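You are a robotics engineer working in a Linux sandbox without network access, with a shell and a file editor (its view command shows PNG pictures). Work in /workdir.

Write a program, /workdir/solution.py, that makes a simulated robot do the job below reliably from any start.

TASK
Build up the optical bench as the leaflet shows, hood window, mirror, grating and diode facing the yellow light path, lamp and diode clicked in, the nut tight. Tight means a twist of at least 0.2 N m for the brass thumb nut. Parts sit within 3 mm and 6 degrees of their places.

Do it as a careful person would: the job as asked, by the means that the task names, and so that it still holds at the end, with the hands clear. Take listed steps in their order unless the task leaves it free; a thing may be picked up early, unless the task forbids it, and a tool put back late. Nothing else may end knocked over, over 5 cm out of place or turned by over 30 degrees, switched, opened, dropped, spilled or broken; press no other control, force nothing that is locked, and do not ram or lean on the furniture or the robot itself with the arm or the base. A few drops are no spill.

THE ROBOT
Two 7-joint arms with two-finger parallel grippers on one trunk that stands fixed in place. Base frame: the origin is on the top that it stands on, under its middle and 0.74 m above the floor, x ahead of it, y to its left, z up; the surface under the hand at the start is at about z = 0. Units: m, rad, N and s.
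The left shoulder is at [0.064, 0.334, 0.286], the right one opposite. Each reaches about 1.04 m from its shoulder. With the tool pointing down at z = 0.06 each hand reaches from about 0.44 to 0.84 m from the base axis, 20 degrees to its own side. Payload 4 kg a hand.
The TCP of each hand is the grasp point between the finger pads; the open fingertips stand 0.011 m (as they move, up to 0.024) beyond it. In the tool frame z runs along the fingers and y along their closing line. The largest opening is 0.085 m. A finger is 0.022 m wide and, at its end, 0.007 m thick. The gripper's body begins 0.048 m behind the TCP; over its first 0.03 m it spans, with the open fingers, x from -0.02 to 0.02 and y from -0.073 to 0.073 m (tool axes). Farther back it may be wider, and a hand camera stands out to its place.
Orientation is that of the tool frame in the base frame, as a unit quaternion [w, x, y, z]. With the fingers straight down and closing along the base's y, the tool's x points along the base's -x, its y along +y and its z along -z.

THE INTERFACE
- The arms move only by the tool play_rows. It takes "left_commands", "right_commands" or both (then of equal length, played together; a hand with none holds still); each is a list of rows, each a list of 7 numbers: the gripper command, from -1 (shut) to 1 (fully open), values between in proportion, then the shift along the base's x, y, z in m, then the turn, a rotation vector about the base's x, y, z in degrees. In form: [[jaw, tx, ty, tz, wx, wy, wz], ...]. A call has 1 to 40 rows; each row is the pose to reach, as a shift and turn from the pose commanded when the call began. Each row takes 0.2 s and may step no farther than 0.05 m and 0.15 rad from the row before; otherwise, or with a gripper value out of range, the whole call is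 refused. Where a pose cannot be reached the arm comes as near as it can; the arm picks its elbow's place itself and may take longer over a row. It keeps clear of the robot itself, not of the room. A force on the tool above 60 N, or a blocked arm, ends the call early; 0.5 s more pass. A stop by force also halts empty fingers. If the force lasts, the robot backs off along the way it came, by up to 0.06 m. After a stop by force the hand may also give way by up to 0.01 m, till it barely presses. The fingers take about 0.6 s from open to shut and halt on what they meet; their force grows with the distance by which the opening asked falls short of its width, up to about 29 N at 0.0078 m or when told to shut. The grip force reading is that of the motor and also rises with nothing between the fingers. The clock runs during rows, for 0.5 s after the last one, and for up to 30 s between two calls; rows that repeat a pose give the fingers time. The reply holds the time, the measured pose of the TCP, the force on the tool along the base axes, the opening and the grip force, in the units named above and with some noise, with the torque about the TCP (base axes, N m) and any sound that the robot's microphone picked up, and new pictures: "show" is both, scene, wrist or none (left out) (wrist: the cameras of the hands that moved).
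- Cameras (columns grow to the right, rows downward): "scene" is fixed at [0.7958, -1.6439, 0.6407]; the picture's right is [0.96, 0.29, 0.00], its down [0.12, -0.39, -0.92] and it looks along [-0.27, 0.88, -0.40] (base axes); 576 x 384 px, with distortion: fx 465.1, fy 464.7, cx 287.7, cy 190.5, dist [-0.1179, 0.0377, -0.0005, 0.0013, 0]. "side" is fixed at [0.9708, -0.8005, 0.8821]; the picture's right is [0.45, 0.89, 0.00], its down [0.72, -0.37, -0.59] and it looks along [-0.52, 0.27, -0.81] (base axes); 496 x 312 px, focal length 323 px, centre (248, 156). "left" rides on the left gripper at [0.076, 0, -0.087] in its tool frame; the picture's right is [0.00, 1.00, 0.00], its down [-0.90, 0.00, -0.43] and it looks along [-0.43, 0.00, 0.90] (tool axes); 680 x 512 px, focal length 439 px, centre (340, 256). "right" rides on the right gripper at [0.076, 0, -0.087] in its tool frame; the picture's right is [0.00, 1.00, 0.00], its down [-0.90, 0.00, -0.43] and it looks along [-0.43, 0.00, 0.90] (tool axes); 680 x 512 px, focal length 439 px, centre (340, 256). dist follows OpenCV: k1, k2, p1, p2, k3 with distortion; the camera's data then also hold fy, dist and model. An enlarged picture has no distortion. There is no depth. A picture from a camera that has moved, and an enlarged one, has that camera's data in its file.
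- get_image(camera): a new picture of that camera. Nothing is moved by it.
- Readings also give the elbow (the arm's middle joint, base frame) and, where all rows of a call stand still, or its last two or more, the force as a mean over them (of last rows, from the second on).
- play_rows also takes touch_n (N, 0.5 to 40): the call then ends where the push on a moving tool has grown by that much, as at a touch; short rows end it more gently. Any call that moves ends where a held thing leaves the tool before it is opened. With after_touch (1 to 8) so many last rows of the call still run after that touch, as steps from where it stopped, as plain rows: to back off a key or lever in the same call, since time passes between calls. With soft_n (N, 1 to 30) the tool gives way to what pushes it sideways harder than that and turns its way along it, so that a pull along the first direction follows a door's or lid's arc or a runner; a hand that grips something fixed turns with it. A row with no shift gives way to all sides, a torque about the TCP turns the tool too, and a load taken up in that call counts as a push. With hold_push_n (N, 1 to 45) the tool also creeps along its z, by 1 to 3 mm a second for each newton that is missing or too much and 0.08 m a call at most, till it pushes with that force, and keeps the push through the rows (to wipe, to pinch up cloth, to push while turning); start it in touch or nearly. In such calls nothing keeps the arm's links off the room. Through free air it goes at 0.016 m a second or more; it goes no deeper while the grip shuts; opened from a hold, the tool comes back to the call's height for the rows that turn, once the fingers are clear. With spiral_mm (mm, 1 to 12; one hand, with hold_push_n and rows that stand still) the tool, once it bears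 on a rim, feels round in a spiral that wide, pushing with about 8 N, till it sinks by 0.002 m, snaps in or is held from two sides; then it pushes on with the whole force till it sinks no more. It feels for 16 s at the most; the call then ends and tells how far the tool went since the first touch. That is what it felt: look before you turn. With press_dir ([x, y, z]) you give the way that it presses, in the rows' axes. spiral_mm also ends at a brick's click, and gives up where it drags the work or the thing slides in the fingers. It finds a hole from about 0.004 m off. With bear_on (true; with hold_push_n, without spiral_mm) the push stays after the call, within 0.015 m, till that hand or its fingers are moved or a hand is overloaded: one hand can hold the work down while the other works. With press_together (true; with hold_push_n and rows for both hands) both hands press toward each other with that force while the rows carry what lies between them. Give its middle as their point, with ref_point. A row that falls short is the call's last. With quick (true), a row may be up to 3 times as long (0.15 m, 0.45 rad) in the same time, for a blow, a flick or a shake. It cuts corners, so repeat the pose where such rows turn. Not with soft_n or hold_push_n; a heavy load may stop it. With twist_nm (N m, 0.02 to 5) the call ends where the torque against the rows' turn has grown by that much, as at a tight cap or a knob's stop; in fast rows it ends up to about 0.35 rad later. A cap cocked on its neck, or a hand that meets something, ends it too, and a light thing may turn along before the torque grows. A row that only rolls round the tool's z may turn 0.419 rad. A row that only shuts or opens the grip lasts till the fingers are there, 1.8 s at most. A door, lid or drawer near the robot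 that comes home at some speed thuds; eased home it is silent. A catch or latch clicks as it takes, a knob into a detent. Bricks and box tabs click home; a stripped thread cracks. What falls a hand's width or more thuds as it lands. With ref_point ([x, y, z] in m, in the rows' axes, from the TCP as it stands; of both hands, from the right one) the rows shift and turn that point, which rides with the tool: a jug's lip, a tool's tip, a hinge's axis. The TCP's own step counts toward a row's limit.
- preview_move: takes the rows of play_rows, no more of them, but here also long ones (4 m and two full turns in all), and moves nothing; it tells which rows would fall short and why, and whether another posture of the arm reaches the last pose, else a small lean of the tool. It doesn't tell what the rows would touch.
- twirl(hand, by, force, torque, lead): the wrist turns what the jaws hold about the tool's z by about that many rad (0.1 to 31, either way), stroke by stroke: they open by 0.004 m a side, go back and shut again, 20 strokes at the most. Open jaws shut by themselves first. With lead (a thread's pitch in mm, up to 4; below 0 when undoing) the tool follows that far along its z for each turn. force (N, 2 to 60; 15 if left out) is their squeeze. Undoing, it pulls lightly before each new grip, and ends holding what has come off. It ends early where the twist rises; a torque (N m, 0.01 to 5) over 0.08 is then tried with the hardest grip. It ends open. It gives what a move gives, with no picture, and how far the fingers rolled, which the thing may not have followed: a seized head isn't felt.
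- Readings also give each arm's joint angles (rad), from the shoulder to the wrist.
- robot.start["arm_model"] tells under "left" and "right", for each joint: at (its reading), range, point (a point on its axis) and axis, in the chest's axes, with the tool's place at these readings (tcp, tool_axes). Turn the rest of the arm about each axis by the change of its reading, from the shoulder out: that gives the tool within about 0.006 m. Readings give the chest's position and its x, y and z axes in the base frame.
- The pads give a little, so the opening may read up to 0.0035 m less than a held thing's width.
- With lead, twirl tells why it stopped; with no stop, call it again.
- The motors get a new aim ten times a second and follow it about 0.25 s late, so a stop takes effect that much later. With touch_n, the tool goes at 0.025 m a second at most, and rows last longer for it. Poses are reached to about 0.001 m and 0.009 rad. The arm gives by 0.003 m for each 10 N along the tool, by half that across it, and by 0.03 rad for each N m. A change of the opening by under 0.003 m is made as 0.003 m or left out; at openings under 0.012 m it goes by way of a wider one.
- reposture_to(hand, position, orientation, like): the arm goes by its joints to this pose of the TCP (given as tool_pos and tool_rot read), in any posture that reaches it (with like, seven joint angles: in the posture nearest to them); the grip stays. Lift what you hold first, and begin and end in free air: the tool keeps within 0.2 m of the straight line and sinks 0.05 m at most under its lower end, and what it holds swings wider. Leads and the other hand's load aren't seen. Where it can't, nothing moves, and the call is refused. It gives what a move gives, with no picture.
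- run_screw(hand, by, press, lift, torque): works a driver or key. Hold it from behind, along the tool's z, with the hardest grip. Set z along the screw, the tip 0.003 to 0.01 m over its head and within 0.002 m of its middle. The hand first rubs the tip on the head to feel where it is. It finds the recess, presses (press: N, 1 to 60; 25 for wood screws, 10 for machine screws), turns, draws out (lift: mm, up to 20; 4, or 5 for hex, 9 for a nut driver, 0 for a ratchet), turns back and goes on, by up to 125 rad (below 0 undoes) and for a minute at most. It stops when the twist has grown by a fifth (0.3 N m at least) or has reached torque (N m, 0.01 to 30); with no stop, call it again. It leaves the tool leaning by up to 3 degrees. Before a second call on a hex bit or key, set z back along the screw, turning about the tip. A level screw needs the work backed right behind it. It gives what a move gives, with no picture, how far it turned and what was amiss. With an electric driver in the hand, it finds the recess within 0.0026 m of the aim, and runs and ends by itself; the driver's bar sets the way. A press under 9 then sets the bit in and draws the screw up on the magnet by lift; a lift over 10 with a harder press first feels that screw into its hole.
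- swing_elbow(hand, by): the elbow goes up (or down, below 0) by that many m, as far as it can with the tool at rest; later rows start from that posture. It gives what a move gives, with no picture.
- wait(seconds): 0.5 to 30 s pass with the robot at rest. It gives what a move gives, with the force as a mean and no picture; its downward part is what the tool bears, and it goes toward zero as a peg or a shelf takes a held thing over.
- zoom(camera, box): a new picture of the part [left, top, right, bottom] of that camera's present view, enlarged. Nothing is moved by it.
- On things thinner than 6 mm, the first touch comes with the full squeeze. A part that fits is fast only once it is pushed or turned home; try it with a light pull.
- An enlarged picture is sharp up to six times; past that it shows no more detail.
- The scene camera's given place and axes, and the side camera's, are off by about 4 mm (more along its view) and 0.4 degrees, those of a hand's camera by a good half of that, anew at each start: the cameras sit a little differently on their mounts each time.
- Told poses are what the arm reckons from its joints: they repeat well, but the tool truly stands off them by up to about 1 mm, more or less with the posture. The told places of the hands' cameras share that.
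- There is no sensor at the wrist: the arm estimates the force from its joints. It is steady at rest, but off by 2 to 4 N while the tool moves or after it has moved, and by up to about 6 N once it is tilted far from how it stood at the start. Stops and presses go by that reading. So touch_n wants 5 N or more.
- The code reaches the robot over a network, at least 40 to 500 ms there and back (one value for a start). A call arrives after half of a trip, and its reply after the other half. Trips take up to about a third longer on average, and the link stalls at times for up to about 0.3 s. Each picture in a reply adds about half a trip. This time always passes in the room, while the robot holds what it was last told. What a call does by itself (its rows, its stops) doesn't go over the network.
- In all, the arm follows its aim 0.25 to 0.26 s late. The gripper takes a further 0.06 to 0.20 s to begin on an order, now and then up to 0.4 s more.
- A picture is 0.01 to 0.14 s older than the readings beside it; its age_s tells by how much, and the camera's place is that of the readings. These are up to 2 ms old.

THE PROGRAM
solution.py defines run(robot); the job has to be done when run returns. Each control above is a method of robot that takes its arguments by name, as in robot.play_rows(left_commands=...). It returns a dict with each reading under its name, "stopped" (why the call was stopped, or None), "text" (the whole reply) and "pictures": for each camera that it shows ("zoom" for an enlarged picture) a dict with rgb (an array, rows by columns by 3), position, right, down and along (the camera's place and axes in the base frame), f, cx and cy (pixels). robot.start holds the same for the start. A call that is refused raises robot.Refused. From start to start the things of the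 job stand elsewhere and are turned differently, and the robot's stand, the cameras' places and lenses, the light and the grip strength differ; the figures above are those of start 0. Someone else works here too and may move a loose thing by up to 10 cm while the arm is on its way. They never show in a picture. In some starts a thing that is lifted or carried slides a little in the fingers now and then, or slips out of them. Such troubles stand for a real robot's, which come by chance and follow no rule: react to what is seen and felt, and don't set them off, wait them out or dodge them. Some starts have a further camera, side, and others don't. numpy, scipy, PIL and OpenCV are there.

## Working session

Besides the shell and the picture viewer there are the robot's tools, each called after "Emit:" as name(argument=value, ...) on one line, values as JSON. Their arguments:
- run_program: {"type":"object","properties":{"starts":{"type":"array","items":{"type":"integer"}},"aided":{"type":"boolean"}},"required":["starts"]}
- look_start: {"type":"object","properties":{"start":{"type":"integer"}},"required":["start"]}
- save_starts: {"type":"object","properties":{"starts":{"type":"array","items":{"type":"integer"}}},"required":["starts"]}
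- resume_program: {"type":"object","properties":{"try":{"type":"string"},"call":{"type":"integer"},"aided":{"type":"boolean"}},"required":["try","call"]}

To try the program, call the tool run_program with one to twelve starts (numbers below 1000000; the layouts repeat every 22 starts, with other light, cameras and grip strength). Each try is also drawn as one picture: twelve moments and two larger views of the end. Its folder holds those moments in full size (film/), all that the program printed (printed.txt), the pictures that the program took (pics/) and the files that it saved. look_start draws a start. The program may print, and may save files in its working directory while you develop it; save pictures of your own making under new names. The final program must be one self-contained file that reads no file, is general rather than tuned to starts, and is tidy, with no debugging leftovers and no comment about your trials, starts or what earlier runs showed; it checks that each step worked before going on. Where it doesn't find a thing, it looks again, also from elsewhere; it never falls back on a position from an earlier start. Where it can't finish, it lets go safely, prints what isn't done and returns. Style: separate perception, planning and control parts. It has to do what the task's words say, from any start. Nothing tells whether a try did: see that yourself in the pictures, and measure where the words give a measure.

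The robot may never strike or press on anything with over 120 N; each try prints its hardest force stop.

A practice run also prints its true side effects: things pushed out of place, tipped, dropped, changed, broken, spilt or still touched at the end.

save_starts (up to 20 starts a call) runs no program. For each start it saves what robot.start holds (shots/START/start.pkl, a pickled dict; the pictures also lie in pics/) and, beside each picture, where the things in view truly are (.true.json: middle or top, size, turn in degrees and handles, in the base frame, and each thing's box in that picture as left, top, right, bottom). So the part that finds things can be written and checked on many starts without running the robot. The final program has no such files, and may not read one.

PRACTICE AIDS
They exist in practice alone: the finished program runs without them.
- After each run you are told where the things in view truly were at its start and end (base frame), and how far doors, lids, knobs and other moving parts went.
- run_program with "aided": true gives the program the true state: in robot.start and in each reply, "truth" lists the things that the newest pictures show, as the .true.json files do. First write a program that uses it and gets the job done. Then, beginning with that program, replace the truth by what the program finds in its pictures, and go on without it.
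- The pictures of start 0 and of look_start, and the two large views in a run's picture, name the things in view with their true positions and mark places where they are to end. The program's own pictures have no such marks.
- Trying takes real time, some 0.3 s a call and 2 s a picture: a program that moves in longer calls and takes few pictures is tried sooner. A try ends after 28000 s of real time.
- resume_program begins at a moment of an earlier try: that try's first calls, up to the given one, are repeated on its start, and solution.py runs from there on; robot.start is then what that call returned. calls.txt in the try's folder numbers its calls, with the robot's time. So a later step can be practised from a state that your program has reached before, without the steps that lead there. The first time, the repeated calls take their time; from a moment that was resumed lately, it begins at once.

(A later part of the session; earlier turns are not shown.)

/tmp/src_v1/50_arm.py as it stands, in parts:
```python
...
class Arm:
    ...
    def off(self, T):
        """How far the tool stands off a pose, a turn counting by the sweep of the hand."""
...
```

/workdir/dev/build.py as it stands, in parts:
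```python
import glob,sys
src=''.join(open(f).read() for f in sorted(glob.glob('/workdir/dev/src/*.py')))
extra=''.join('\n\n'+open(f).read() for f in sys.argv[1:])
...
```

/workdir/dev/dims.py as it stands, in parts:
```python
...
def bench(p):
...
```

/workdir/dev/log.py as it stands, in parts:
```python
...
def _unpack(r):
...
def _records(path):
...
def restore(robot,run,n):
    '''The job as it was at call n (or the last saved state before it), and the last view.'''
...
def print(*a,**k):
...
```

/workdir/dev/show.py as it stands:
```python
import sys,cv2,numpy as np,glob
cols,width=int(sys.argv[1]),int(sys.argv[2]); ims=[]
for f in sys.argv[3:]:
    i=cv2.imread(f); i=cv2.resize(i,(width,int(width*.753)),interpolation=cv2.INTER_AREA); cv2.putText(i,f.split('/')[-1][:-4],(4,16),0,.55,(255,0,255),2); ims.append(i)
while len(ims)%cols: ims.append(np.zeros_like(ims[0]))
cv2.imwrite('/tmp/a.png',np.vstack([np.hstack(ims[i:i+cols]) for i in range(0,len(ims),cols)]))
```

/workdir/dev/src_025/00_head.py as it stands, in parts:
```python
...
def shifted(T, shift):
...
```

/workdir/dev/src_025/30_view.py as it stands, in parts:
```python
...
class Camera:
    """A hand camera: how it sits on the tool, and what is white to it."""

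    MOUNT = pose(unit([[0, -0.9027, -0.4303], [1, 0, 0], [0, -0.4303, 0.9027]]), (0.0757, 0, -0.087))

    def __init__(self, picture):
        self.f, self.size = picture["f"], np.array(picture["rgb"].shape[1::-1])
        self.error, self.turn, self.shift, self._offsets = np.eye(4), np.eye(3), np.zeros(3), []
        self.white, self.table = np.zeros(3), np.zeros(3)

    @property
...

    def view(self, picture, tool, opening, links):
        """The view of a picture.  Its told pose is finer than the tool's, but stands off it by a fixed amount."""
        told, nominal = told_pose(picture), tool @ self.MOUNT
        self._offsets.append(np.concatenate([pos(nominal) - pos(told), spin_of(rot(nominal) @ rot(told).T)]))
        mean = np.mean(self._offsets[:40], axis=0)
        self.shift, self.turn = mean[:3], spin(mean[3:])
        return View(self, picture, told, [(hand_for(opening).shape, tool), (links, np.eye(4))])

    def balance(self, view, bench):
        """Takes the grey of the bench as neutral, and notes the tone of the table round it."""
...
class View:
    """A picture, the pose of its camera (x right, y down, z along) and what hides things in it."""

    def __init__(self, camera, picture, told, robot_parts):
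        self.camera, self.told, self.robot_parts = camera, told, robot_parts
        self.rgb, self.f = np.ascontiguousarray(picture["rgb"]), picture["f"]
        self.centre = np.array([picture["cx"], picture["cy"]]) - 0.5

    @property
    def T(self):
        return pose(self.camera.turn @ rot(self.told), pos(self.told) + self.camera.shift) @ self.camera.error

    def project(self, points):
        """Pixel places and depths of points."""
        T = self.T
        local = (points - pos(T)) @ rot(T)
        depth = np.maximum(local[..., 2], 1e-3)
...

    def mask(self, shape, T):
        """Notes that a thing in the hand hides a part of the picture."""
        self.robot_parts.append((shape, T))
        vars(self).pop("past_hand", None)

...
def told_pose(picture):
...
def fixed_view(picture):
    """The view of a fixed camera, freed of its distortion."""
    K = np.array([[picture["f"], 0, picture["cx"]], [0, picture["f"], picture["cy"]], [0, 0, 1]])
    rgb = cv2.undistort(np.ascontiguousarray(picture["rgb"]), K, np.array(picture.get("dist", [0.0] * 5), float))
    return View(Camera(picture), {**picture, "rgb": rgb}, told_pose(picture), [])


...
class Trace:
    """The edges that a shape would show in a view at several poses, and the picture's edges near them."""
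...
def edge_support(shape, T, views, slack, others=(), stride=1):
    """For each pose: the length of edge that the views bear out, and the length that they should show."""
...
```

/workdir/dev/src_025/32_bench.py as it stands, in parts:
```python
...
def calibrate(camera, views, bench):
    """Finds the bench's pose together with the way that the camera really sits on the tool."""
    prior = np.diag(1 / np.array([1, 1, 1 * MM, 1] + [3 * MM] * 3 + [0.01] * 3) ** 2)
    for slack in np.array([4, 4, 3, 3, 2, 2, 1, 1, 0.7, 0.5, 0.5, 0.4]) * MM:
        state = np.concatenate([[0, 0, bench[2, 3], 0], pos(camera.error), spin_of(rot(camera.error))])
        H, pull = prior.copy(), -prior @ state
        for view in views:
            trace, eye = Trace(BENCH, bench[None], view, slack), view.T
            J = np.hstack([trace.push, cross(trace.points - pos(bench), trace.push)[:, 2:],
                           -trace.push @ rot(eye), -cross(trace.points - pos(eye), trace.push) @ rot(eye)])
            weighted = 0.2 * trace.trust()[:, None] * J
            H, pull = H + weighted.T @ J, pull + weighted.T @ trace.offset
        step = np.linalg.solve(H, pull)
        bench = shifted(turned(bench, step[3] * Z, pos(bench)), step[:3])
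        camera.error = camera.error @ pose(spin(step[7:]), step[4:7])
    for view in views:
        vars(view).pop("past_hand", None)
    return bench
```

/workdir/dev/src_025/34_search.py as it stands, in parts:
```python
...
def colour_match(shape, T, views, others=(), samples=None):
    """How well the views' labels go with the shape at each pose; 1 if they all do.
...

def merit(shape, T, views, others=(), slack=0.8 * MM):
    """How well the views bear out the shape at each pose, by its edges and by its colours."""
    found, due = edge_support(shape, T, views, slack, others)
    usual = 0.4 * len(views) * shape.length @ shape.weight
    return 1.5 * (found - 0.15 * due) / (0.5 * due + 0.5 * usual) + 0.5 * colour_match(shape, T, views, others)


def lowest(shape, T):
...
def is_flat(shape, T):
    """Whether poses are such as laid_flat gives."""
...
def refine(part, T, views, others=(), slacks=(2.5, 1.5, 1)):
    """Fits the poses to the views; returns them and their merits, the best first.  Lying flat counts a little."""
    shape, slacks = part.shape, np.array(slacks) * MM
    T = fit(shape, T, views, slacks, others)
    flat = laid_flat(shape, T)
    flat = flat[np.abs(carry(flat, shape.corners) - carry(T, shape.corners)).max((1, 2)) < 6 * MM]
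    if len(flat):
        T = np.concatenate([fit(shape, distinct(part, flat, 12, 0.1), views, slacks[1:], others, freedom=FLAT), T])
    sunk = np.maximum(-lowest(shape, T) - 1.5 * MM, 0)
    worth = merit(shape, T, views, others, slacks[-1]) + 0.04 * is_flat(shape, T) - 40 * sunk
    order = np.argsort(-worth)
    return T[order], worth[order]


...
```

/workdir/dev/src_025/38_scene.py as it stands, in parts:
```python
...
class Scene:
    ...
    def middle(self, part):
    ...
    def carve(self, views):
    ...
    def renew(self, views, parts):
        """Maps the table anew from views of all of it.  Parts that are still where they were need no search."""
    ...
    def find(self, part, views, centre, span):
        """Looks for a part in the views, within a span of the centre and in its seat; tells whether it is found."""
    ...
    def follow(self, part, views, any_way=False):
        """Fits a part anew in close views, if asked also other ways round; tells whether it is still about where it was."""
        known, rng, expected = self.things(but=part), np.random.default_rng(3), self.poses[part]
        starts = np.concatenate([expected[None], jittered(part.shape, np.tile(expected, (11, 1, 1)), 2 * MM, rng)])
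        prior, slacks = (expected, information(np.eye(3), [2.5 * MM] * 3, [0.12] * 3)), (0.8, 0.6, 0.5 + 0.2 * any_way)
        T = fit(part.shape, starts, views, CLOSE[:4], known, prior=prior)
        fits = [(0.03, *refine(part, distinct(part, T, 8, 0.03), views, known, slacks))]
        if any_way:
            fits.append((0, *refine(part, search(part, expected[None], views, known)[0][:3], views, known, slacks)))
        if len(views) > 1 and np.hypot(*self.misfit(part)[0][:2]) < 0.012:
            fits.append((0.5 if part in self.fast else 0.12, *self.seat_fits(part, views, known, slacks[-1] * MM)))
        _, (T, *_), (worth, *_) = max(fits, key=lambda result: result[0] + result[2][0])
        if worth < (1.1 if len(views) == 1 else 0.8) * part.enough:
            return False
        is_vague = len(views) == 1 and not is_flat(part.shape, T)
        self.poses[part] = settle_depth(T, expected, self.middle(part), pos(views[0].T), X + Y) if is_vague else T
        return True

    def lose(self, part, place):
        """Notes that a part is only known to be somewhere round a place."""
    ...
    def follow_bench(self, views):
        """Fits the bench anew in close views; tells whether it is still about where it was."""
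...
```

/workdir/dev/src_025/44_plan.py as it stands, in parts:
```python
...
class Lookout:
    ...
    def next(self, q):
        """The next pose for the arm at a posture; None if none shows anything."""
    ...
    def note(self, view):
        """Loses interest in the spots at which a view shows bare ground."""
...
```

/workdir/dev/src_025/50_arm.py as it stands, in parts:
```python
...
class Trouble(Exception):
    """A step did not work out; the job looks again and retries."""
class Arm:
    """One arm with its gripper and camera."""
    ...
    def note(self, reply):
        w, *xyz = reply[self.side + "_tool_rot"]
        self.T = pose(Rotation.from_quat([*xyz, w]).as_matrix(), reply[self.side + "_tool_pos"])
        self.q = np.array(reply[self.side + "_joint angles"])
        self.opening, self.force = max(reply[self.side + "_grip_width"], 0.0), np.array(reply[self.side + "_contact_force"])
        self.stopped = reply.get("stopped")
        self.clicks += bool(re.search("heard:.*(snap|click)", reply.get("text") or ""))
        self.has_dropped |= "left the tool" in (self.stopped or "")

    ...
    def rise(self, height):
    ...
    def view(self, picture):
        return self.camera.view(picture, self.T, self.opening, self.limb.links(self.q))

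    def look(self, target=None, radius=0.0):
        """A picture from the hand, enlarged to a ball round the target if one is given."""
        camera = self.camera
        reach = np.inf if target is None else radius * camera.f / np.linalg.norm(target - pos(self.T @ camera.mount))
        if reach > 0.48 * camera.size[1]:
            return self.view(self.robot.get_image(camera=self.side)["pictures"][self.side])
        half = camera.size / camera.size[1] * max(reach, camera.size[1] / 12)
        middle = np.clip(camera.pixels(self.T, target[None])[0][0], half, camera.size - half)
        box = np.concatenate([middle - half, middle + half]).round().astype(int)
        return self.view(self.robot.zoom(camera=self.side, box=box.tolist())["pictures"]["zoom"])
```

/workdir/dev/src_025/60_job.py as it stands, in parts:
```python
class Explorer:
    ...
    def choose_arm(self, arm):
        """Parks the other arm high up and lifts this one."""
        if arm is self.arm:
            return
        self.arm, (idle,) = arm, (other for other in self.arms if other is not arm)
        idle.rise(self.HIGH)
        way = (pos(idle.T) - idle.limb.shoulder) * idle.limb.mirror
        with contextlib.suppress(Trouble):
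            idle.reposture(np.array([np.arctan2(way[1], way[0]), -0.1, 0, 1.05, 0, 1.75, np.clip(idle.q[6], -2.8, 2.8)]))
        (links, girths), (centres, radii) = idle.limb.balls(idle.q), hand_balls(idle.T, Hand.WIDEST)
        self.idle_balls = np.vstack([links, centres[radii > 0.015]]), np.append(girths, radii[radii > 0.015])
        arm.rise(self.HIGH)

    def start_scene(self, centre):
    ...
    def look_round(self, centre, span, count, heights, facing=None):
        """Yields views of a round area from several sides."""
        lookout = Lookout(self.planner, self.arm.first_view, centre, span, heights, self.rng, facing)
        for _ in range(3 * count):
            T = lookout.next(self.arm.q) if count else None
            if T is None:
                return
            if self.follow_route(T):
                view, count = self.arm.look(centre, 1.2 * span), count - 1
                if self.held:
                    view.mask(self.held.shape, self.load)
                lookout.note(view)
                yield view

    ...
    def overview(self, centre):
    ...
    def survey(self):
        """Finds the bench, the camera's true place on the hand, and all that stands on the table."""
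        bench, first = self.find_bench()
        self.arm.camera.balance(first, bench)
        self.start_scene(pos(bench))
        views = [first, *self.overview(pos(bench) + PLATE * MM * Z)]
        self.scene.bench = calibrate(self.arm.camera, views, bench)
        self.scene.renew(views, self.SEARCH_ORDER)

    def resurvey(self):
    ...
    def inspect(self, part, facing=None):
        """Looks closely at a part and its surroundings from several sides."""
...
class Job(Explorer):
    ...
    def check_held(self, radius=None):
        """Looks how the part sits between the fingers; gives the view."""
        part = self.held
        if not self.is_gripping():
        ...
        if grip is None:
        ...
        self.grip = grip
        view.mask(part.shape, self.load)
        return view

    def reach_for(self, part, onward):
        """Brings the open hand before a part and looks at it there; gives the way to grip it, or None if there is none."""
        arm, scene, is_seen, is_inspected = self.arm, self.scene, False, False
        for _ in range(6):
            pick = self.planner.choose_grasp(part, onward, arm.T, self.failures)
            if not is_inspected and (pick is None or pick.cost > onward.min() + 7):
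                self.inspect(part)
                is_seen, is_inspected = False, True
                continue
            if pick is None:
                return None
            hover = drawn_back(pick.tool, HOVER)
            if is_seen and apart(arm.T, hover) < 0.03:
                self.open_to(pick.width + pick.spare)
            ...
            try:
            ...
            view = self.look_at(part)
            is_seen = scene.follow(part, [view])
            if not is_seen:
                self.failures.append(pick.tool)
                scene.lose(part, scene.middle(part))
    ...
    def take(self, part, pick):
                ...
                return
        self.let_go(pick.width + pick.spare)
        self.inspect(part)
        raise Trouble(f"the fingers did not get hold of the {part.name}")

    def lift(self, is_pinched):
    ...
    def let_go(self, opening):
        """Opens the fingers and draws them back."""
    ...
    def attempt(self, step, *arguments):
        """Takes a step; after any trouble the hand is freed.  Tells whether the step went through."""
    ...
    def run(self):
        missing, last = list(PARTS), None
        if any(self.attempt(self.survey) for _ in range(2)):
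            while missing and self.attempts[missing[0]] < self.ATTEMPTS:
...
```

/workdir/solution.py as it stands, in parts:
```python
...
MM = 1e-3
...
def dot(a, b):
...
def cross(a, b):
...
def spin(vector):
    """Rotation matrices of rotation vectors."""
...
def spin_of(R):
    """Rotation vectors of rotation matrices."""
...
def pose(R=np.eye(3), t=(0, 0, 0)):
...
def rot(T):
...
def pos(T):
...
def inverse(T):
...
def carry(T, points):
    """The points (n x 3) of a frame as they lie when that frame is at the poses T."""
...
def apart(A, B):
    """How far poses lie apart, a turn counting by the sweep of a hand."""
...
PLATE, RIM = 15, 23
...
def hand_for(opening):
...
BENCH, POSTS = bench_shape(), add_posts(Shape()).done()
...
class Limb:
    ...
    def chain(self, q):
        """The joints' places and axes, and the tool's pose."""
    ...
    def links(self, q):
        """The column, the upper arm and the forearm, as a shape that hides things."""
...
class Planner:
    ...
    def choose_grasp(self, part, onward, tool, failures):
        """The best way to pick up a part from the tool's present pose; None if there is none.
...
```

```bash
cd /workdir/runs/025_start68; awk '/== advance nut/{f=1} f' log.txt | cut -c1-200 | head -24; ls dbg | grep -E '^(39|40|41|42)'; python3 ../../dev/show.py 3 600 $(ls dbg/* | grep -E '/(39[5-9]|40|41|428_review0)')
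```

```text
[386] == advance nut t862
[386] grasp nut w25 sp9 cost 4.3 tilt 52/15 0.1s
[387]   grip 34.1 -> 34.8 F [ 1.7 -0.3 -0.3]
[389]   go q [-0.55  1.06  0.4   1.39 -2.04  0.53  1.71] room 0.38 off 1.5 t873
[390]  follow nut True m0.46 [-0.1 -0.4  0.7] 24.1deg low 0.0 
[390] grasp nut w25 sp9 cost 5.6 tilt 54/38 0.2s
[392]   move touch=10 off [-0.1  0.4 -1. ] F [ 1.1 -0.7  0.2] w34.8 
[393]   move touch=8 off [ 0.1 -0.1  1. ] F [ 1.8  0.1 -0.3] w34.8 
[394]   grip 0.0 -> 23.5 F [ 1.6  0.5 -0.1]
[396]  held nut m0.69 [ 2.   0.5 -1.3] rot [-0.5 -8.6  0.6]
[396] place nut ('seat', 'tilt 29') 0.0s
[400]   go q [-0.3   1.02  0.01  0.97  0.36  1.52  0.76] room 0.47 off 1.2 t895
[401]  held nut m0.72 [0.2 0.1 0.5] rot [-0.  0. -0.]
[401]  bench True s0.80 [ 0.3 -0.1 -0. ] 0.00deg z0.0
[402]   move touch=10 off [-0.4 -0.1  0.1] F [ 1.3  1.6 -2.5] w23.5 
[403]  held nut m0.72 [-0.2  0.1 -0.3] rot [-0.  0.  0.]
[403]  bench True s0.78 [-0.  -0.1  0.2] 0.01deg z0.2
[405]   move touch=8 off [-0.2  0.1  7.8] F [ 0.2  0.  -0.5] w23.5 the force on the tool changed 
[406]   grip 34.1 -> 34.3 F [ 0.8  0.4 -1. ]
[408]  bench True s0.80 [-0.1  0.  -0.2] 0.01deg z-0.0
[408]  follow nut True m0.66 [-2.4 -1.5  0.1] 6.5deg low 55.0 misfit [-2.5  1.5  6.9] 6.5
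[408] == advance nut t904
[408] == tighten t904
[409]   go q [-0.53  0.69  0.    1.36 -0.    1.09  1.05] room 0.90 off 1.0 t907
390_follow_nut.jpg
396_held.jpg
401_held.jpg
403_held.jpg
408_follow_nut.jpg
410_follow_nut.jpg
428_review0.jpg
428_review1.jpg
428_review2.jpg
```

View /tmp/a.png

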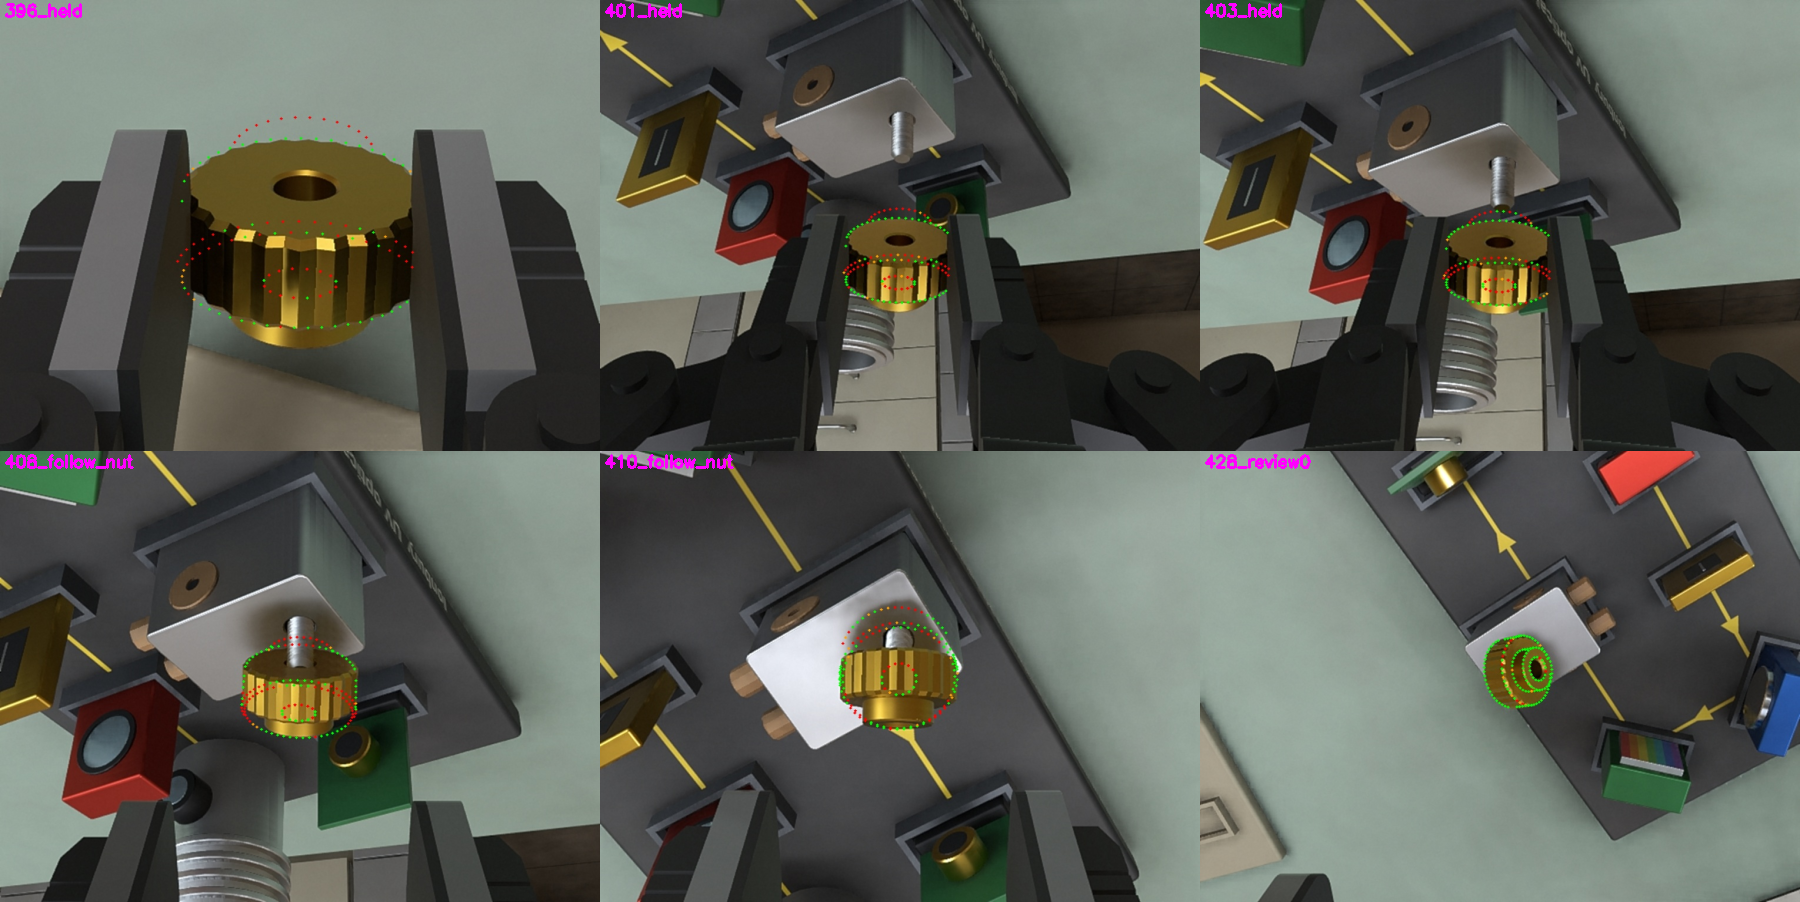

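```bash
cd /workdir; cat > /tmp/m.py <<'EOF'
import re,glob,collections,numpy as np
D=collections.defaultdict(list)
for f in sorted(glob.glob('/workdir/runs/0*/log.txt')):
    run=f.split('/')[3]
    if run[:3] not in('017','018','021','025'): continue
    L=open(f).read().split('\n')
    for i,l in enumerate(L):
        m=re.match(r'\[(\d+)\]  follow (\w+) True m([-\d.]+) \[.*?\] ([\d.]+)deg',l)
        if m and i+1<len(L) and 'grasp' in L[i+1]:
            # outcome: trouble before the next advance?
            nxt=[x for x in L[i+1:i+60]]
            k=next((j for j,x in enumerate(nxt) if '== advance' in x),len(nxt))
            tr=[x.split('again: ')[1][:40] for x in nxt[:k] if 'Trying again' in x]
            D[m[2]].append((float(m[3]),run,int(m[1]),float(m[4]),tr[:1]))
for p,v in D.items():
    v.sort(); ms=np.array([x[0] for x in v])
    print(p,len(v),np.percentile(ms,[0,5,10,25,50,75]).round(2))
    for x in v[:9]: print('    ',x)
EOF
python3 /tmp/m.py
```

```text
lamp 83 [0.19 0.31 0.35 0.46 0.72 0.79]
     (0.19, '025_start53', 71, 7.3, ['the fingers did not get hold of the lamp'])
     (0.27, '025_start53', 87, 1.2, ['the fingers did not get hold of the lamp'])
     (0.28, '025_start53', 197, 8.6, ['no grip on the lamp bears a close look.'])
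     (0.28, '025_start53', 199, 10.0, ['no grip on the lamp bears a close look.'])
     (0.31, '025_start53', 175, 9.5, ['the fingers did not get hold of the lamp'])
     (0.32, '025_start53', 125, 22.5, ['no grip on the lamp bears a close look.'])
     (0.34, '025_start53', 123, 6.2, ['no grip on the lamp bears a close look.'])
     (0.34, '025_start53', 127, 6.3, ['no grip on the lamp bears a close look.'])
     (0.35, '025_start53', 105, 6.2, ['the fingers did not get hold of the lamp'])
hood 63 [0.43 0.55 0.7  0.86 0.95 1.02]
     (0.43, '017_start37', 144, 7.9, [])
     (0.48, '021_start49', 115, 4.5, [])
     (0.51, '017_start37', 125, 1.1, [])
     (0.55, '017_start37', 99, 0.8, [])
     (0.58, '018_start59', 93, 0.8, [])
     (0.59, '018_start59', 97, 0.6, [])
     (0.69, '017_start46', 83, 2.9, [])
     (0.74, '017_start51', 143, 0.4, [])
     (0.76, '018_start59', 130, 2.4, [])
lens 54 [0.78 0.87 0.93 1.38 1.5  1.61]
     (0.78, '017_start37', 183, 0.3, ['no grip on the lens bears a close look.'])
     (0.79, '025_start53', 342, 4.4, ['the lens is not where it should be.'])
     (0.8, '017_start37', 180, 0.2, ['no grip on the lens bears a close look.'])
     (0.91, '017_start37', 186, 0.7, ['no grip on the lens bears a close look.'])
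     (0.91, '018_start40', 116, 0.6, [])
     (0.91, '025_start53', 325, 3.5, [])
     (0.97, '017_start30', 180, 0.1, [])
     (1.0, '017_start37', 188, 0.4, ['no grip on the lens bears a close look.'])
     (1.0, '017_start37', 204, 0.8, [])
slit 34 [0.87 1.11 1.18 1.23 1.27 1.4 ]
     (0.87, '025_start73', 269, 1.1, [])
     (1.09, '017_start38', 107, 1.0, [])
     (1.12, '025_start60', 103, 1.0, [])
     (1.18, '017_start46', 144, 0.1, [])
     (1.19, '025_start57', 199, 0.8, [])
     (1.21, '017_start51', 242, 0.6, [])
     (1.22, '018_start40', 135, 0.1, [])
     (1.22, '021_start44', 111, 0.5, [])
     (1.23, '025_start73', 254, 1.1, ['the slit has left the hand.'])
mirror 49 [0.86 0.99 1.1  1.24 1.31 1.4 ]
     (0.86, '018_start33', 148, 0.8, [])
     (0.88, '021_start50', 142, 1.8, [])
     (0.99, '018_start36', 141, 0.7, [])
     (1.0, '021_start48', 148, 0.1, [])
     (1.02, '025_start53', 506, 5.8, ['there is no clear way for the arm.'])
     (1.12, '021_start44', 131, 4.9, [])
     (1.2, '017_start46', 163, 0.6, [])
     (1.21, '021_start48', 196, 0.5, ['the mirror has left the hand.'])
     (1.22, '017_start35', 195, 0.0, [])
grating 48 [0.97 1.19 1.25 1.31 1.38 1.51]
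     (0.97, '018_start40', 173, 0.1, [])
     (1.12, '017_start37', 326, 0.4, [])
     (1.16, '018_start34', 239, 1.3, [])
     (1.24, '017_start46', 183, 0.5, [])
     (1.25, '017_start30', 342, 4.8, [])
     (1.25, '025_start52', 239, 2.4, [])
     (1.26, '025_start57', 286, 1.9, [])
     (1.28, '017_start37', 271, 1.3, [])
     (1.29, '021_start50', 160, 0.6, [])
diode 104 [0.7  0.82 0.91 1.05 1.35 1.63]
     (0.7, '018_start40', 206, 0.9, [])
     (0.72, '021_start49', 350, 1.6, [])
     (0.73, '021_start50', 211, 0.9, ['stopped (right hand): the held thing lef'])
     (0.75, '018_start40', 268, 3.3, [])
     (0.76, '017_start51', 322, 2.4, [])
     (0.82, '017_start38', 224, 4.4, [])
     (0.83, '018_start41', 300, 3.5, [])
     (0.85, '025_start53', 968, 3.7, [])
     (0.86, '025_start68', 303, 0.2, [])
cell 43 [0.73 0.82 0.92 0.99 1.13 1.21]
     (0.73, '021_start54', 370, 1.5, [])
     (0.74, '021_start54', 345, 0.1, [])
     (0.82, '017_start30', 411, 1.7, [])
     (0.85, '025_start52', 334, 0.4, [])
     (0.91, '021_start50', 279, 0.0, [])
     (0.94, '021_start49', 374, 0.7, [])
     (0.97, '018_start40', 284, 1.6, [])
     (0.97, '025_start68', 370, 0.5, [])
     (0.98, '021_start42', 312, 1.2, [])
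nut 49 [0.46 0.9  0.95 1.28 1.39 1.45]
     (0.46, '025_start68', 390, 24.1, [])
     (0.63, '017_start46', 332, 8.3, [])
     (0.88, '017_start46', 328, 2.6, [])
     (0.92, '025_start81', 399, 2.0, [])
     (0.95, '017_start51', 397, 3.7, ['the nut has left the hand.'])
     (0.95, '018_start59', 404, 4.7, [])
     (1.01, '025_start68', 438, 1.7, [])
     (1.04, '017_start51', 418, 0.6, ['the nut has left the hand.'])
     (1.05, '017_start46', 326, 2.7, [])
```

```bash
cd /workdir; python3 - <<'EOF'
import re
def sub(path, old, new, count=1):
    p='/workdir/dev/src/'+path; s=open(p).read()
    assert s.count(old)>=1, (path, old)
    assert count!=1 or s.count(old)==1, (path, old, s.count(old))
    open(p,'w').write(s.replace(old,new))

sub('30_view.py','''    """A hand camera: how it sits on the tool, and what is white to it."""
''','''    """A hand camera: how it sits on the tool, how far its arm's joints stand off their readings, what is white to it."""
''')
sub('30_view.py','''        self.error, self.turn, self.shift, self._offsets = np.eye(4), np.eye(3), np.zeros(3), []
''','''        self.error, self.bias = np.eye(4), np.zeros(7)
        self.turn, self.shift, self._offsets = np.eye(3), np.zeros(3), []
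''')
sub('30_view.py','''    def view(self, picture, tool, opening, links):
        """The view of a picture.  Its told pose is finer than the tool's, but stands off it by a fixed amount."""
        told, nominal = told_pose(picture), tool @ self.MOUNT
''','''    def bend(self, joints):
        """The motion from the tool's told pose to its true one, given the places and axes of the joints."""
        places, axes = joints
        return pose(spin(self.bias @ axes), self.bias @ cross(places, axes))

    def view(self, picture, tool, joints, riders):
        """The view of a picture.  Its told pose is finer than the tool's, but stands off it by a fixed amount."""
        told, nominal = told_pose(picture), tool @ self.MOUNT
''')
sub('30_view.py','''        return View(self, picture, told, [(hand_for(opening).shape, tool), (links, np.eye(4))])
''','''        return View(self, picture, joints, riders)
''')
sub('30_view.py','''    """A picture, the pose of its camera (x right, y down, z along) and what hides things in it."""

    def __init__(self, camera, picture, told, robot_parts):
        self.camera, self.told, self.robot_parts = camera, told, robot_parts
''','''    """A picture, the pose of its camera (x right, y down, z along) and what hides things in it.

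    The riders are the parts of the robot and its load, as (shape, pose in the tool frame).
    """

    def __init__(self, camera, picture, joints=np.zeros((2, 7, 3)), riders=()):
        self.camera, self.told, self.joints, self.riders = camera, told_pose(picture), joints, list(riders)
''')
sub('30_view.py','''        return pose(self.camera.turn @ rot(self.told), pos(self.told) + self.camera.shift) @ self.camera.error
''','''        camera = self.camera
        return camera.bend(self.joints) @ pose(camera.turn @ rot(self.told), pos(self.told) + camera.shift) @ camera.error

    @property
    def robot_parts(self):
        tool = self.T @ inverse(self.camera.mount)
        return [(shape, tool @ T) for shape, T in self.riders]
''')
sub('30_view.py','''    def mask(self, shape, T):
        """Notes that a thing in the hand hides a part of the picture."""
        self.robot_parts.append((shape, T))
''','''    def mask(self, shape, grip):
        """Notes that a thing in the hand hides a part of the picture."""
        self.riders.append((shape, inverse(grip)))
''')
sub('30_view.py','''    return View(Camera(picture), {**picture, "rgb": rgb}, told_pose(picture), [])''','''    return View(Camera(picture), {**picture, "rgb": rgb})''')

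sub('32_bench.py','''    """Finds the bench's pose together with the way that the camera really sits on the tool."""
    prior = np.diag(1 / np.array([1, 1, 1 * MM, 1] + [3 * MM] * 3 + [0.01] * 3) ** 2)
''','''    """Finds the bench's pose together with the way that the camera really sits on the tool and the joints' biases."""
    prior = np.diag(1 / np.array([1, 1, 1 * MM, 1] + [3 * MM] * 3 + [0.01] * 3 + [0.0025] * 7) ** 2)
''')
sub('32_bench.py','''pos(camera.error), spin_of(rot(camera.error))])''','''pos(camera.error), spin_of(rot(camera.error)), camera.bias])''')
sub('32_bench.py','''            trace, eye = Trace(BENCH, bench[None], view, slack), view.T
''','''            trace, eye, (places, axes) = Trace(BENCH, bench[None], view, slack), view.T, view.joints
''')
sub('32_bench.py','''-cross(trace.points - pos(eye), trace.push) @ rot(eye)])''','''-cross(trace.points - pos(eye), trace.push) @ rot(eye),
                           -dot(cross(trace.points[:, None] - places, trace.push[:, None]), axes)])''')
sub('32_bench.py','''        camera.error = camera.error @ pose(spin(step[7:]), step[4:7])
''','''        camera.error, camera.bias = camera.error @ pose(spin(step[7:10]), step[4:7]), camera.bias + step[10:]
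''')

sub('34_search.py','''def merit(shape, T, views, others=(), slack=0.8 * MM):
    """How well the views bear out the shape at each pose, by its edges and by its colours."""
    found, due = edge_support(shape, T, views, slack, others)
    usual = 0.4 * len(views) * shape.length @ shape.weight
    return 1.5 * (found - 0.15 * due) / (0.5 * due + 0.5 * usual) + 0.5 * colour_match(shape, T, views, others)
''','''def sunk(shape, T, others):
    """How deep the shape would stand in the table or in the bench's plate at each pose."""
    corners = carry(T, shape.corners)
    levels = sum(PLATE * MM * (np.abs(carry(inverse(at), corners)[..., :2]) < (0.112, 0.065)).all(-1)
                 for other, at in others if other is BENCH)
    return (levels - corners[..., 2]).max(-1)


def merit(shape, T, views, others=(), slack=0.8 * MM):
    """How well the views bear out the shape at each pose, by its edges and by its colours, and how well it can be there."""
    found, due = edge_support(shape, T, views, slack, others)
    usual = 0.4 * len(views) * shape.length @ shape.weight
    return (1.5 * (found - 0.15 * due) / (0.5 * due + 0.5 * usual) + 0.5 * colour_match(shape, T, views, others)
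            - 40 * np.maximum(sunk(shape, T, others) - 1.5 * MM, 0))
''')
sub('34_search.py','''    sunk = np.maximum(-lowest(shape, T) - 1.5 * MM, 0)
    worth = merit(shape, T, views, others, slacks[-1]) + 0.04 * is_flat(shape, T) - 40 * sunk
''','''    worth = merit(shape, T, views, others, slacks[-1]) + 0.04 * is_flat(shape, T)
''')

sub('38_scene.py','''        """Fits a part anew in close views, if asked also other ways round; tells whether it is still about where it was."""
''','''        """Fits a part anew in close views, if asked also other ways round.

        Gives the fit's merit as a multiple of what is enough, or 0 if the part is no longer about where it was.
        """
''')
sub('38_scene.py','''        if worth < (1.1 if len(views) == 1 else 0.8) * part.enough:
            return False
''','''        if worth < (1.1 if len(views) == 1 else 0.8) * part.enough:
            return 0
''')
sub('38_scene.py','''X + Y) if is_vague else T
        return True
''','''X + Y) if is_vague else T
        return worth / part.enough
''')

sub('50_arm.py','''        self.T = pose(Rotation.from_quat([*xyz, w]).as_matrix(), reply[self.side + "_tool_pos"])
        self.q = np.array(reply[self.side + "_joint angles"])
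''','''        self.told = pose(Rotation.from_quat([*xyz, w]).as_matrix(), reply[self.side + "_tool_pos"])
        self.q = np.array(reply[self.side + "_joint angles"])
        self.joints = self.limb.chain(self.q)[:2]
        self.T = self.camera.bend(self.joints) @ self.told
''')
sub('50_arm.py','''        return self.camera.view(picture, self.T, self.opening, self.limb.links(self.q))
''','''        riders = (hand_for(self.opening).shape, np.eye(4)), (self.limb.links(self.q), inverse(self.told))
        return self.camera.view(picture, self.told, self.joints, riders)
''')

sub('60_job.py','''view.mask(self.held.shape, self.load)''','''view.mask(self.held.shape, self.grip)''')
sub('60_job.py','''view.mask(part.shape, self.load)''','''view.mask(part.shape, grip)''')
sub('60_job.py','''        if arm is self.arm:
            return
        self.arm, (idle,) = arm, (other for other in self.arms if other is not arm)
''','''        if arm is self.arm:
            return arm.rise(self.HIGH)
        self.arm, (idle,) = arm, (other for other in self.arms if other is not arm)
''')
sub('60_job.py','''        self.arm.camera.balance(first, bench)
        self.start_scene(pos(bench))
        views = [first, *self.overview(pos(bench) + PLATE * MM * Z)]
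        self.scene.bench = calibrate(self.arm.camera, views, bench)
        self.scene.renew(views, self.SEARCH_ORDER)
''','''        camera, centre = self.arm.camera, pos(bench) + PLATE * MM * Z
        camera.balance(first, bench)
        self.start_scene(pos(bench))
        scene, views = self.scene, [first, *self.overview(centre)]
        scene.bench = calibrate(camera, views, bench)
        scene.renew(views, self.SEARCH_ORDER)
        close = list(self.look_round(centre, 0.1, 4, (0.11, 0.22)))
        if close and not scene.follow_bench(close):
            raise Trouble("the bench has been moved")
        scene.bench = calibrate(camera, views + close, scene.bench)
        scene.carve(close)
''')
sub('60_job.py','''        if any(self.attempt(self.survey) for _ in range(2)):''','''        if any(self.attempt(self.survey) for _ in range(3)):''')
sub('60_job.py','''        arm, scene, is_seen, is_inspected = self.arm, self.scene, False, False
        for _ in range(6):
            pick = self.planner.choose_grasp(part, onward, arm.T, self.failures)
            if not is_inspected and (pick is None or pick.cost > onward.min() + 7):
                self.inspect(part)
                is_seen, is_inspected = False, True
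                continue
''','''        arm, scene, clarity, is_inspected = self.arm, self.scene, 0, False
        for _ in range(7):
            pick = self.planner.choose_grasp(part, onward, arm.T, self.failures)
            if not is_inspected and (pick is None or pick.cost > onward.min() + 7 or 0 < clarity < 1.6):
                self.inspect(part)
                clarity, is_inspected = 0, True
                continue
''')
sub('60_job.py','''            if is_seen and apart(arm.T, hover) < 0.03:''','''            if clarity and apart(arm.T, hover) < 0.03:''')
sub('60_job.py','''            is_seen = scene.follow(part, [view])
            if not is_seen:
''','''            clarity = scene.follow(part, [view])
            if not clarity:
''')
sub('60_job.py','''        self.let_go(pick.width + pick.spare)
        self.inspect(part)
        raise Trouble(f"the fingers did not get hold of the {part.name}")
''','''        is_gone = self.arm.opening < MM
        self.let_go(pick.width + pick.spare)
        if is_gone:
            self.scene.lose(part, self.scene.middle(part))
        else:
            self.inspect(part)
        raise Trouble(f"the fingers did not get hold of the {part.name}")
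''')
EOF
python3 dev/build.py && awk 'length>125' solution.py; cat /tmp/regress.py; cat dev/build.py
```

```text
import sys,pickle,time,numpy as np,cv2
exec(open('/workdir/solution.py').read())
def recs(path):
    with open(path,'rb') as f:
        while True:
            try: yield pickle.load(f)
            except EOFError: return
def unpack(r):
    if r.get('pictures'): r['pictures']={k:{**p,'rgb':cv2.imdecode(p['rgb'],1)} for k,p in r['pictures'].items()}
    return r
class End(BaseException): pass
class Fake:
    class Refused(Exception): pass
    def __init__(s,run):
        s.it=recs(f'/workdir/runs/{run}/record.pkl'); s.start=unpack(next(s.it)[2]); s.n=0; s.worst=0
    def __getattr__(s,name):
        def call(**kw):
            s.n+=1; n,k,r=next(s.it)
            if n!=name or set(k)!=set(kw): raise End(f'{s.n}: {name} {list(kw)} vs {n} {list(k)}')
            for a in k:
                if not isinstance(k[a],str):
                    if np.shape(k[a])!=np.shape(kw[a]): raise End(f'{s.n} shape {a}')
                    d=np.abs(np.array(k[a],float)-np.array(kw[a],float)).max(); s.worst=max(s.worst,d)
                    if d>1e-3: raise End(f'{s.n} {name} {a} {d}')
            if isinstance(r,str): raise s.Refused(r)
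            return unpack(r)
        return call
f=Fake(sys.argv[1]); t=time.time()
try: run(f)
except End as e: print('diverged',e)
print(f.n,f.worst,time.time()-t)
import glob,sys
src=''.join(open(f).read() for f in sorted(glob.glob('/workdir/dev/src/*.py')))
extra=''.join('\n\n'+open(f).read() for f in sys.argv[1:])
open('/workdir/solution.py','w').write(src+extra)
```

```bash
cd /workdir; OMP_NUM_THREADS=1 python3 /tmp/regress.py 025_start53; cat > /tmp/t1.py <<'EOF'
exec(open('/workdir/dev/off.py').read())
run='025_start53'
job,_=restore(None,run,61); arm=job.arm; cam=arm.camera
recs=_records(f'/workdir/runs/{run}/record.pkl'); next(recs); V={}
for i,(name,kw,r) in enumerate(recs,1):
    if i>70: break
    if isinstance(r,str): continue
    if name in('zoom','get_image'): V[i]=arm.view(list(_unpack(r)['pictures'].values())[0])
    elif arm.side+'_tool_pos' in r: Arm.note.__wrapped__(arm,r)
cam.error=np.eye(4); sc=job.scene
ov=[v for i,v in V.items() if i<=29]; close=[V[64],V[66],V[68]]
t=time.time(); B=calibrate(cam,ov,sc.bench); print(time.time()-t,pos(cam.error)*1e3,np.degrees(spin_of(rot(cam.error))),cam.bias*1e3,pos(B)*1e3)
t=time.time(); B=calibrate(cam,ov+close,B); print(time.time()-t,pos(cam.error)*1e3,np.degrees(spin_of(rot(cam.error))),cam.bias*1e3,pos(B)*1e3)
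sc.bench=B; sc.poses[LAMP]=shifted(B@LAMP.seat,-.006*Z)
print(sc.follow(LAMP,close,any_way=True))
print(sc.find(LAMP,close,pos(B@LAMP.seat),.13))
EOF
OMP_NUM_THREADS=1 python3 /tmp/t1.py
```

```text
diverged 30: reposture_to ['hand', 'position', 'orientation', 'like'] vs play_rows ['right_commands']
30 0 23.15006685256958
0.9278550148010254 [-0.3   1.25  1.08] [0.14 0.12 0.13] [-0.   -0.13 -0.78 -0.65  4.62 -1.07 -0.13] [ 493.65 -648.56   -0.06]
1.0973014831542969 [0.1  1.62 0.86] [0.18 0.08 0.12] [-0.    0.1  -0.63 -0.73  4.4  -1.1  -0.12] [ 493.64 -648.49   -0.06]
[61]  review lamp 0.9883555247321786 m0.16 [ 0.4 -0.7  4.1] 0.0deg low 13.6 misfit [ 0.4  0.7 -1.9] 0.0
0.9883555247321786
[61] find lamp (array([ 547.7, -612.2,   31.4]), array([-0.96, -0.25, -0.15])) 0.6s
True
```

```bash
cd /workdir; cat > /tmp/m2.py <<'EOF'
import re,glob,collections,numpy as np
D=collections.defaultdict(list)
for f in sorted(glob.glob('/workdir/runs/0*/log.txt')):
    run=f.split('/')[3]
    if run[:3] not in('016','017','018','021','025'): continue
    for l in open(f):
        m=re.match(r'\[(\d+)\]  (follow|review) (\w+) (True|False) m([-\d.]+) (.*)',l)
        if m and m[3]=='lamp': D[m[2],'seat' if 'misfit' in l else 'else'].append((float(m[5]),run,int(m[1]),m[4],m[6].strip()))
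for p,v in D.items():
    v.sort(); ms=np.array([x[0] for x in v])
    print(p,len(v),np.percentile(ms,[0,5,10,25,50,75]).round(2))
    for x in [x for x in v if x[1]!='025_start53'][:12]: print('    ',x)
    print('   53:',[x[0] for x in v if x[1]=='025_start53'])
EOF
python3 /tmp/m2.py
```

```text
('follow', 'else') 75 [-0.34  0.63  0.67  0.7   0.76  0.8 ]
     (-0.34, '025_start81', 43, 'False', '[0. 0. 0.] 0.0deg low -0.2')
     (0.18, '025_start73', 78, 'False', '[0. 0. 0.] 0.0deg low 0.1')
     (0.62, '017_start30', 40, 'True', '[-0.9 -0.7 -0. ] 2.4deg low 0.2')
     (0.64, '018_start34', 39, 'True', '[ 0.1  0.2 -0. ] 0.8deg low -1.1')
     (0.64, '025_start52', 55, 'True', '[-3.3 -0.7 -0.1] 1.1deg low 1.8')
     (0.65, '021_start50', 52, 'True', '[0.5 0.2 0.1] 0.1deg low 0.2')
     (0.67, '016_start28', 78, 'True', '[ 1.3 -0.5  0. ] 1.3deg low -0.2')
     (0.67, '017_start30', 56, 'True', '[-1.6  1.2 -0. ] 0.9deg low 0.5')
     (0.68, '017_start37', 41, 'True', '[ 0.9 -1.2  0. ] 0.9deg low -2.0')
     (0.68, '017_start46', 55, 'True', '[ 0.5 -0.5  0. ] 1.4deg low 0.0')
     (0.68, '018_start40', 34, 'True', '[ 0.4  0.5 -0.1] 2.9deg low 0.5')
     (0.68, '021_start49', 64, 'True', '[ 0.7 -0.5 -0. ] 0.7deg low 7.9')
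   53: [0.56, 0.83, 0.94]
('review', 'else') 31 [0.26 0.48 0.55 0.7  0.74 0.8 ]
     (0.26, '025_start73', 75, 'True', '[-1.   0.5  1.4] 8.7deg low 0.1')
     (0.46, '017_start30', 37, 'True', '[-0.1 -0.1 -0.1] 4.5deg low 0.0')
     (0.51, '025_start57', 38, 'True', '[ 1.3 -1.5 -0. ] 0.3deg low 8.0')
     (0.55, '018_start34', 35, 'True', '[ 0.9  0.2 -1.4] 3.6deg low -1.0')
     (0.61, '017_start46', 35, 'True', '[ 1.1  1.3 -0. ] 3.7deg low -0.0')
     (0.62, '017_start51', 37, 'True', '[0.1 0.1 0.1] 0.3deg low 8.1')
     (0.7, '018_start36', 34, 'True', '[-0.5  0.1 -0.2] 0.9deg low -0.8')
     (0.7, '021_start49', 60, 'True', '[ 0.9  0.  -0.6] 0.7deg low 7.8')
     (0.7, '025_start81', 60, 'True', '[-0.1  0.2 -0.2] 3.5deg low 0.1')
     (0.72, '018_start33', 34, 'True', '[-0.1 -0.7 -1.3] 0.7deg low 3.9')
     (0.72, '018_start59', 36, 'True', '[-0.2 -0.1 -0.6] 0.0deg low 0.3')
     (0.72, '021_start45', 37, 'True', '[ 2.7  1.6 -0.4] 8.1deg low -0.0')
   53: [0.57]
('follow', 'seat') 28 [-0.11  0.01  0.25  0.31  0.36  0.4 ]
     (0.92, '018_start31', 63, 'True', '[-0.2 -0.1  0. ] 0.6deg low 16.9 misfit [-0.2  0.5  1.7] 0.1')
     (0.95, '018_start31', 66, 'True', '[-0.2 -0.1  0. ] 0.7deg low 16.9 misfit [0.  0.3 1.8] 0.6')
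   53: [-0.11, -0.08, 0.19, 0.27, 0.28, 0.28, 0.3, 0.31, 0.32, 0.34, 0.34, 0.35, 0.35, 0.35, 0.37, 0.38, 0.38, 0.39, 0.39, 0.4, 0.4, 0.41, 0.41, 0.45, 0.47, 0.48]
('review', 'seat') 7 [0.22 0.22 0.22 0.22 0.24 0.28]
   53: [0.22, 0.22, 0.23, 0.24, 0.25, 0.3, 0.31]
```

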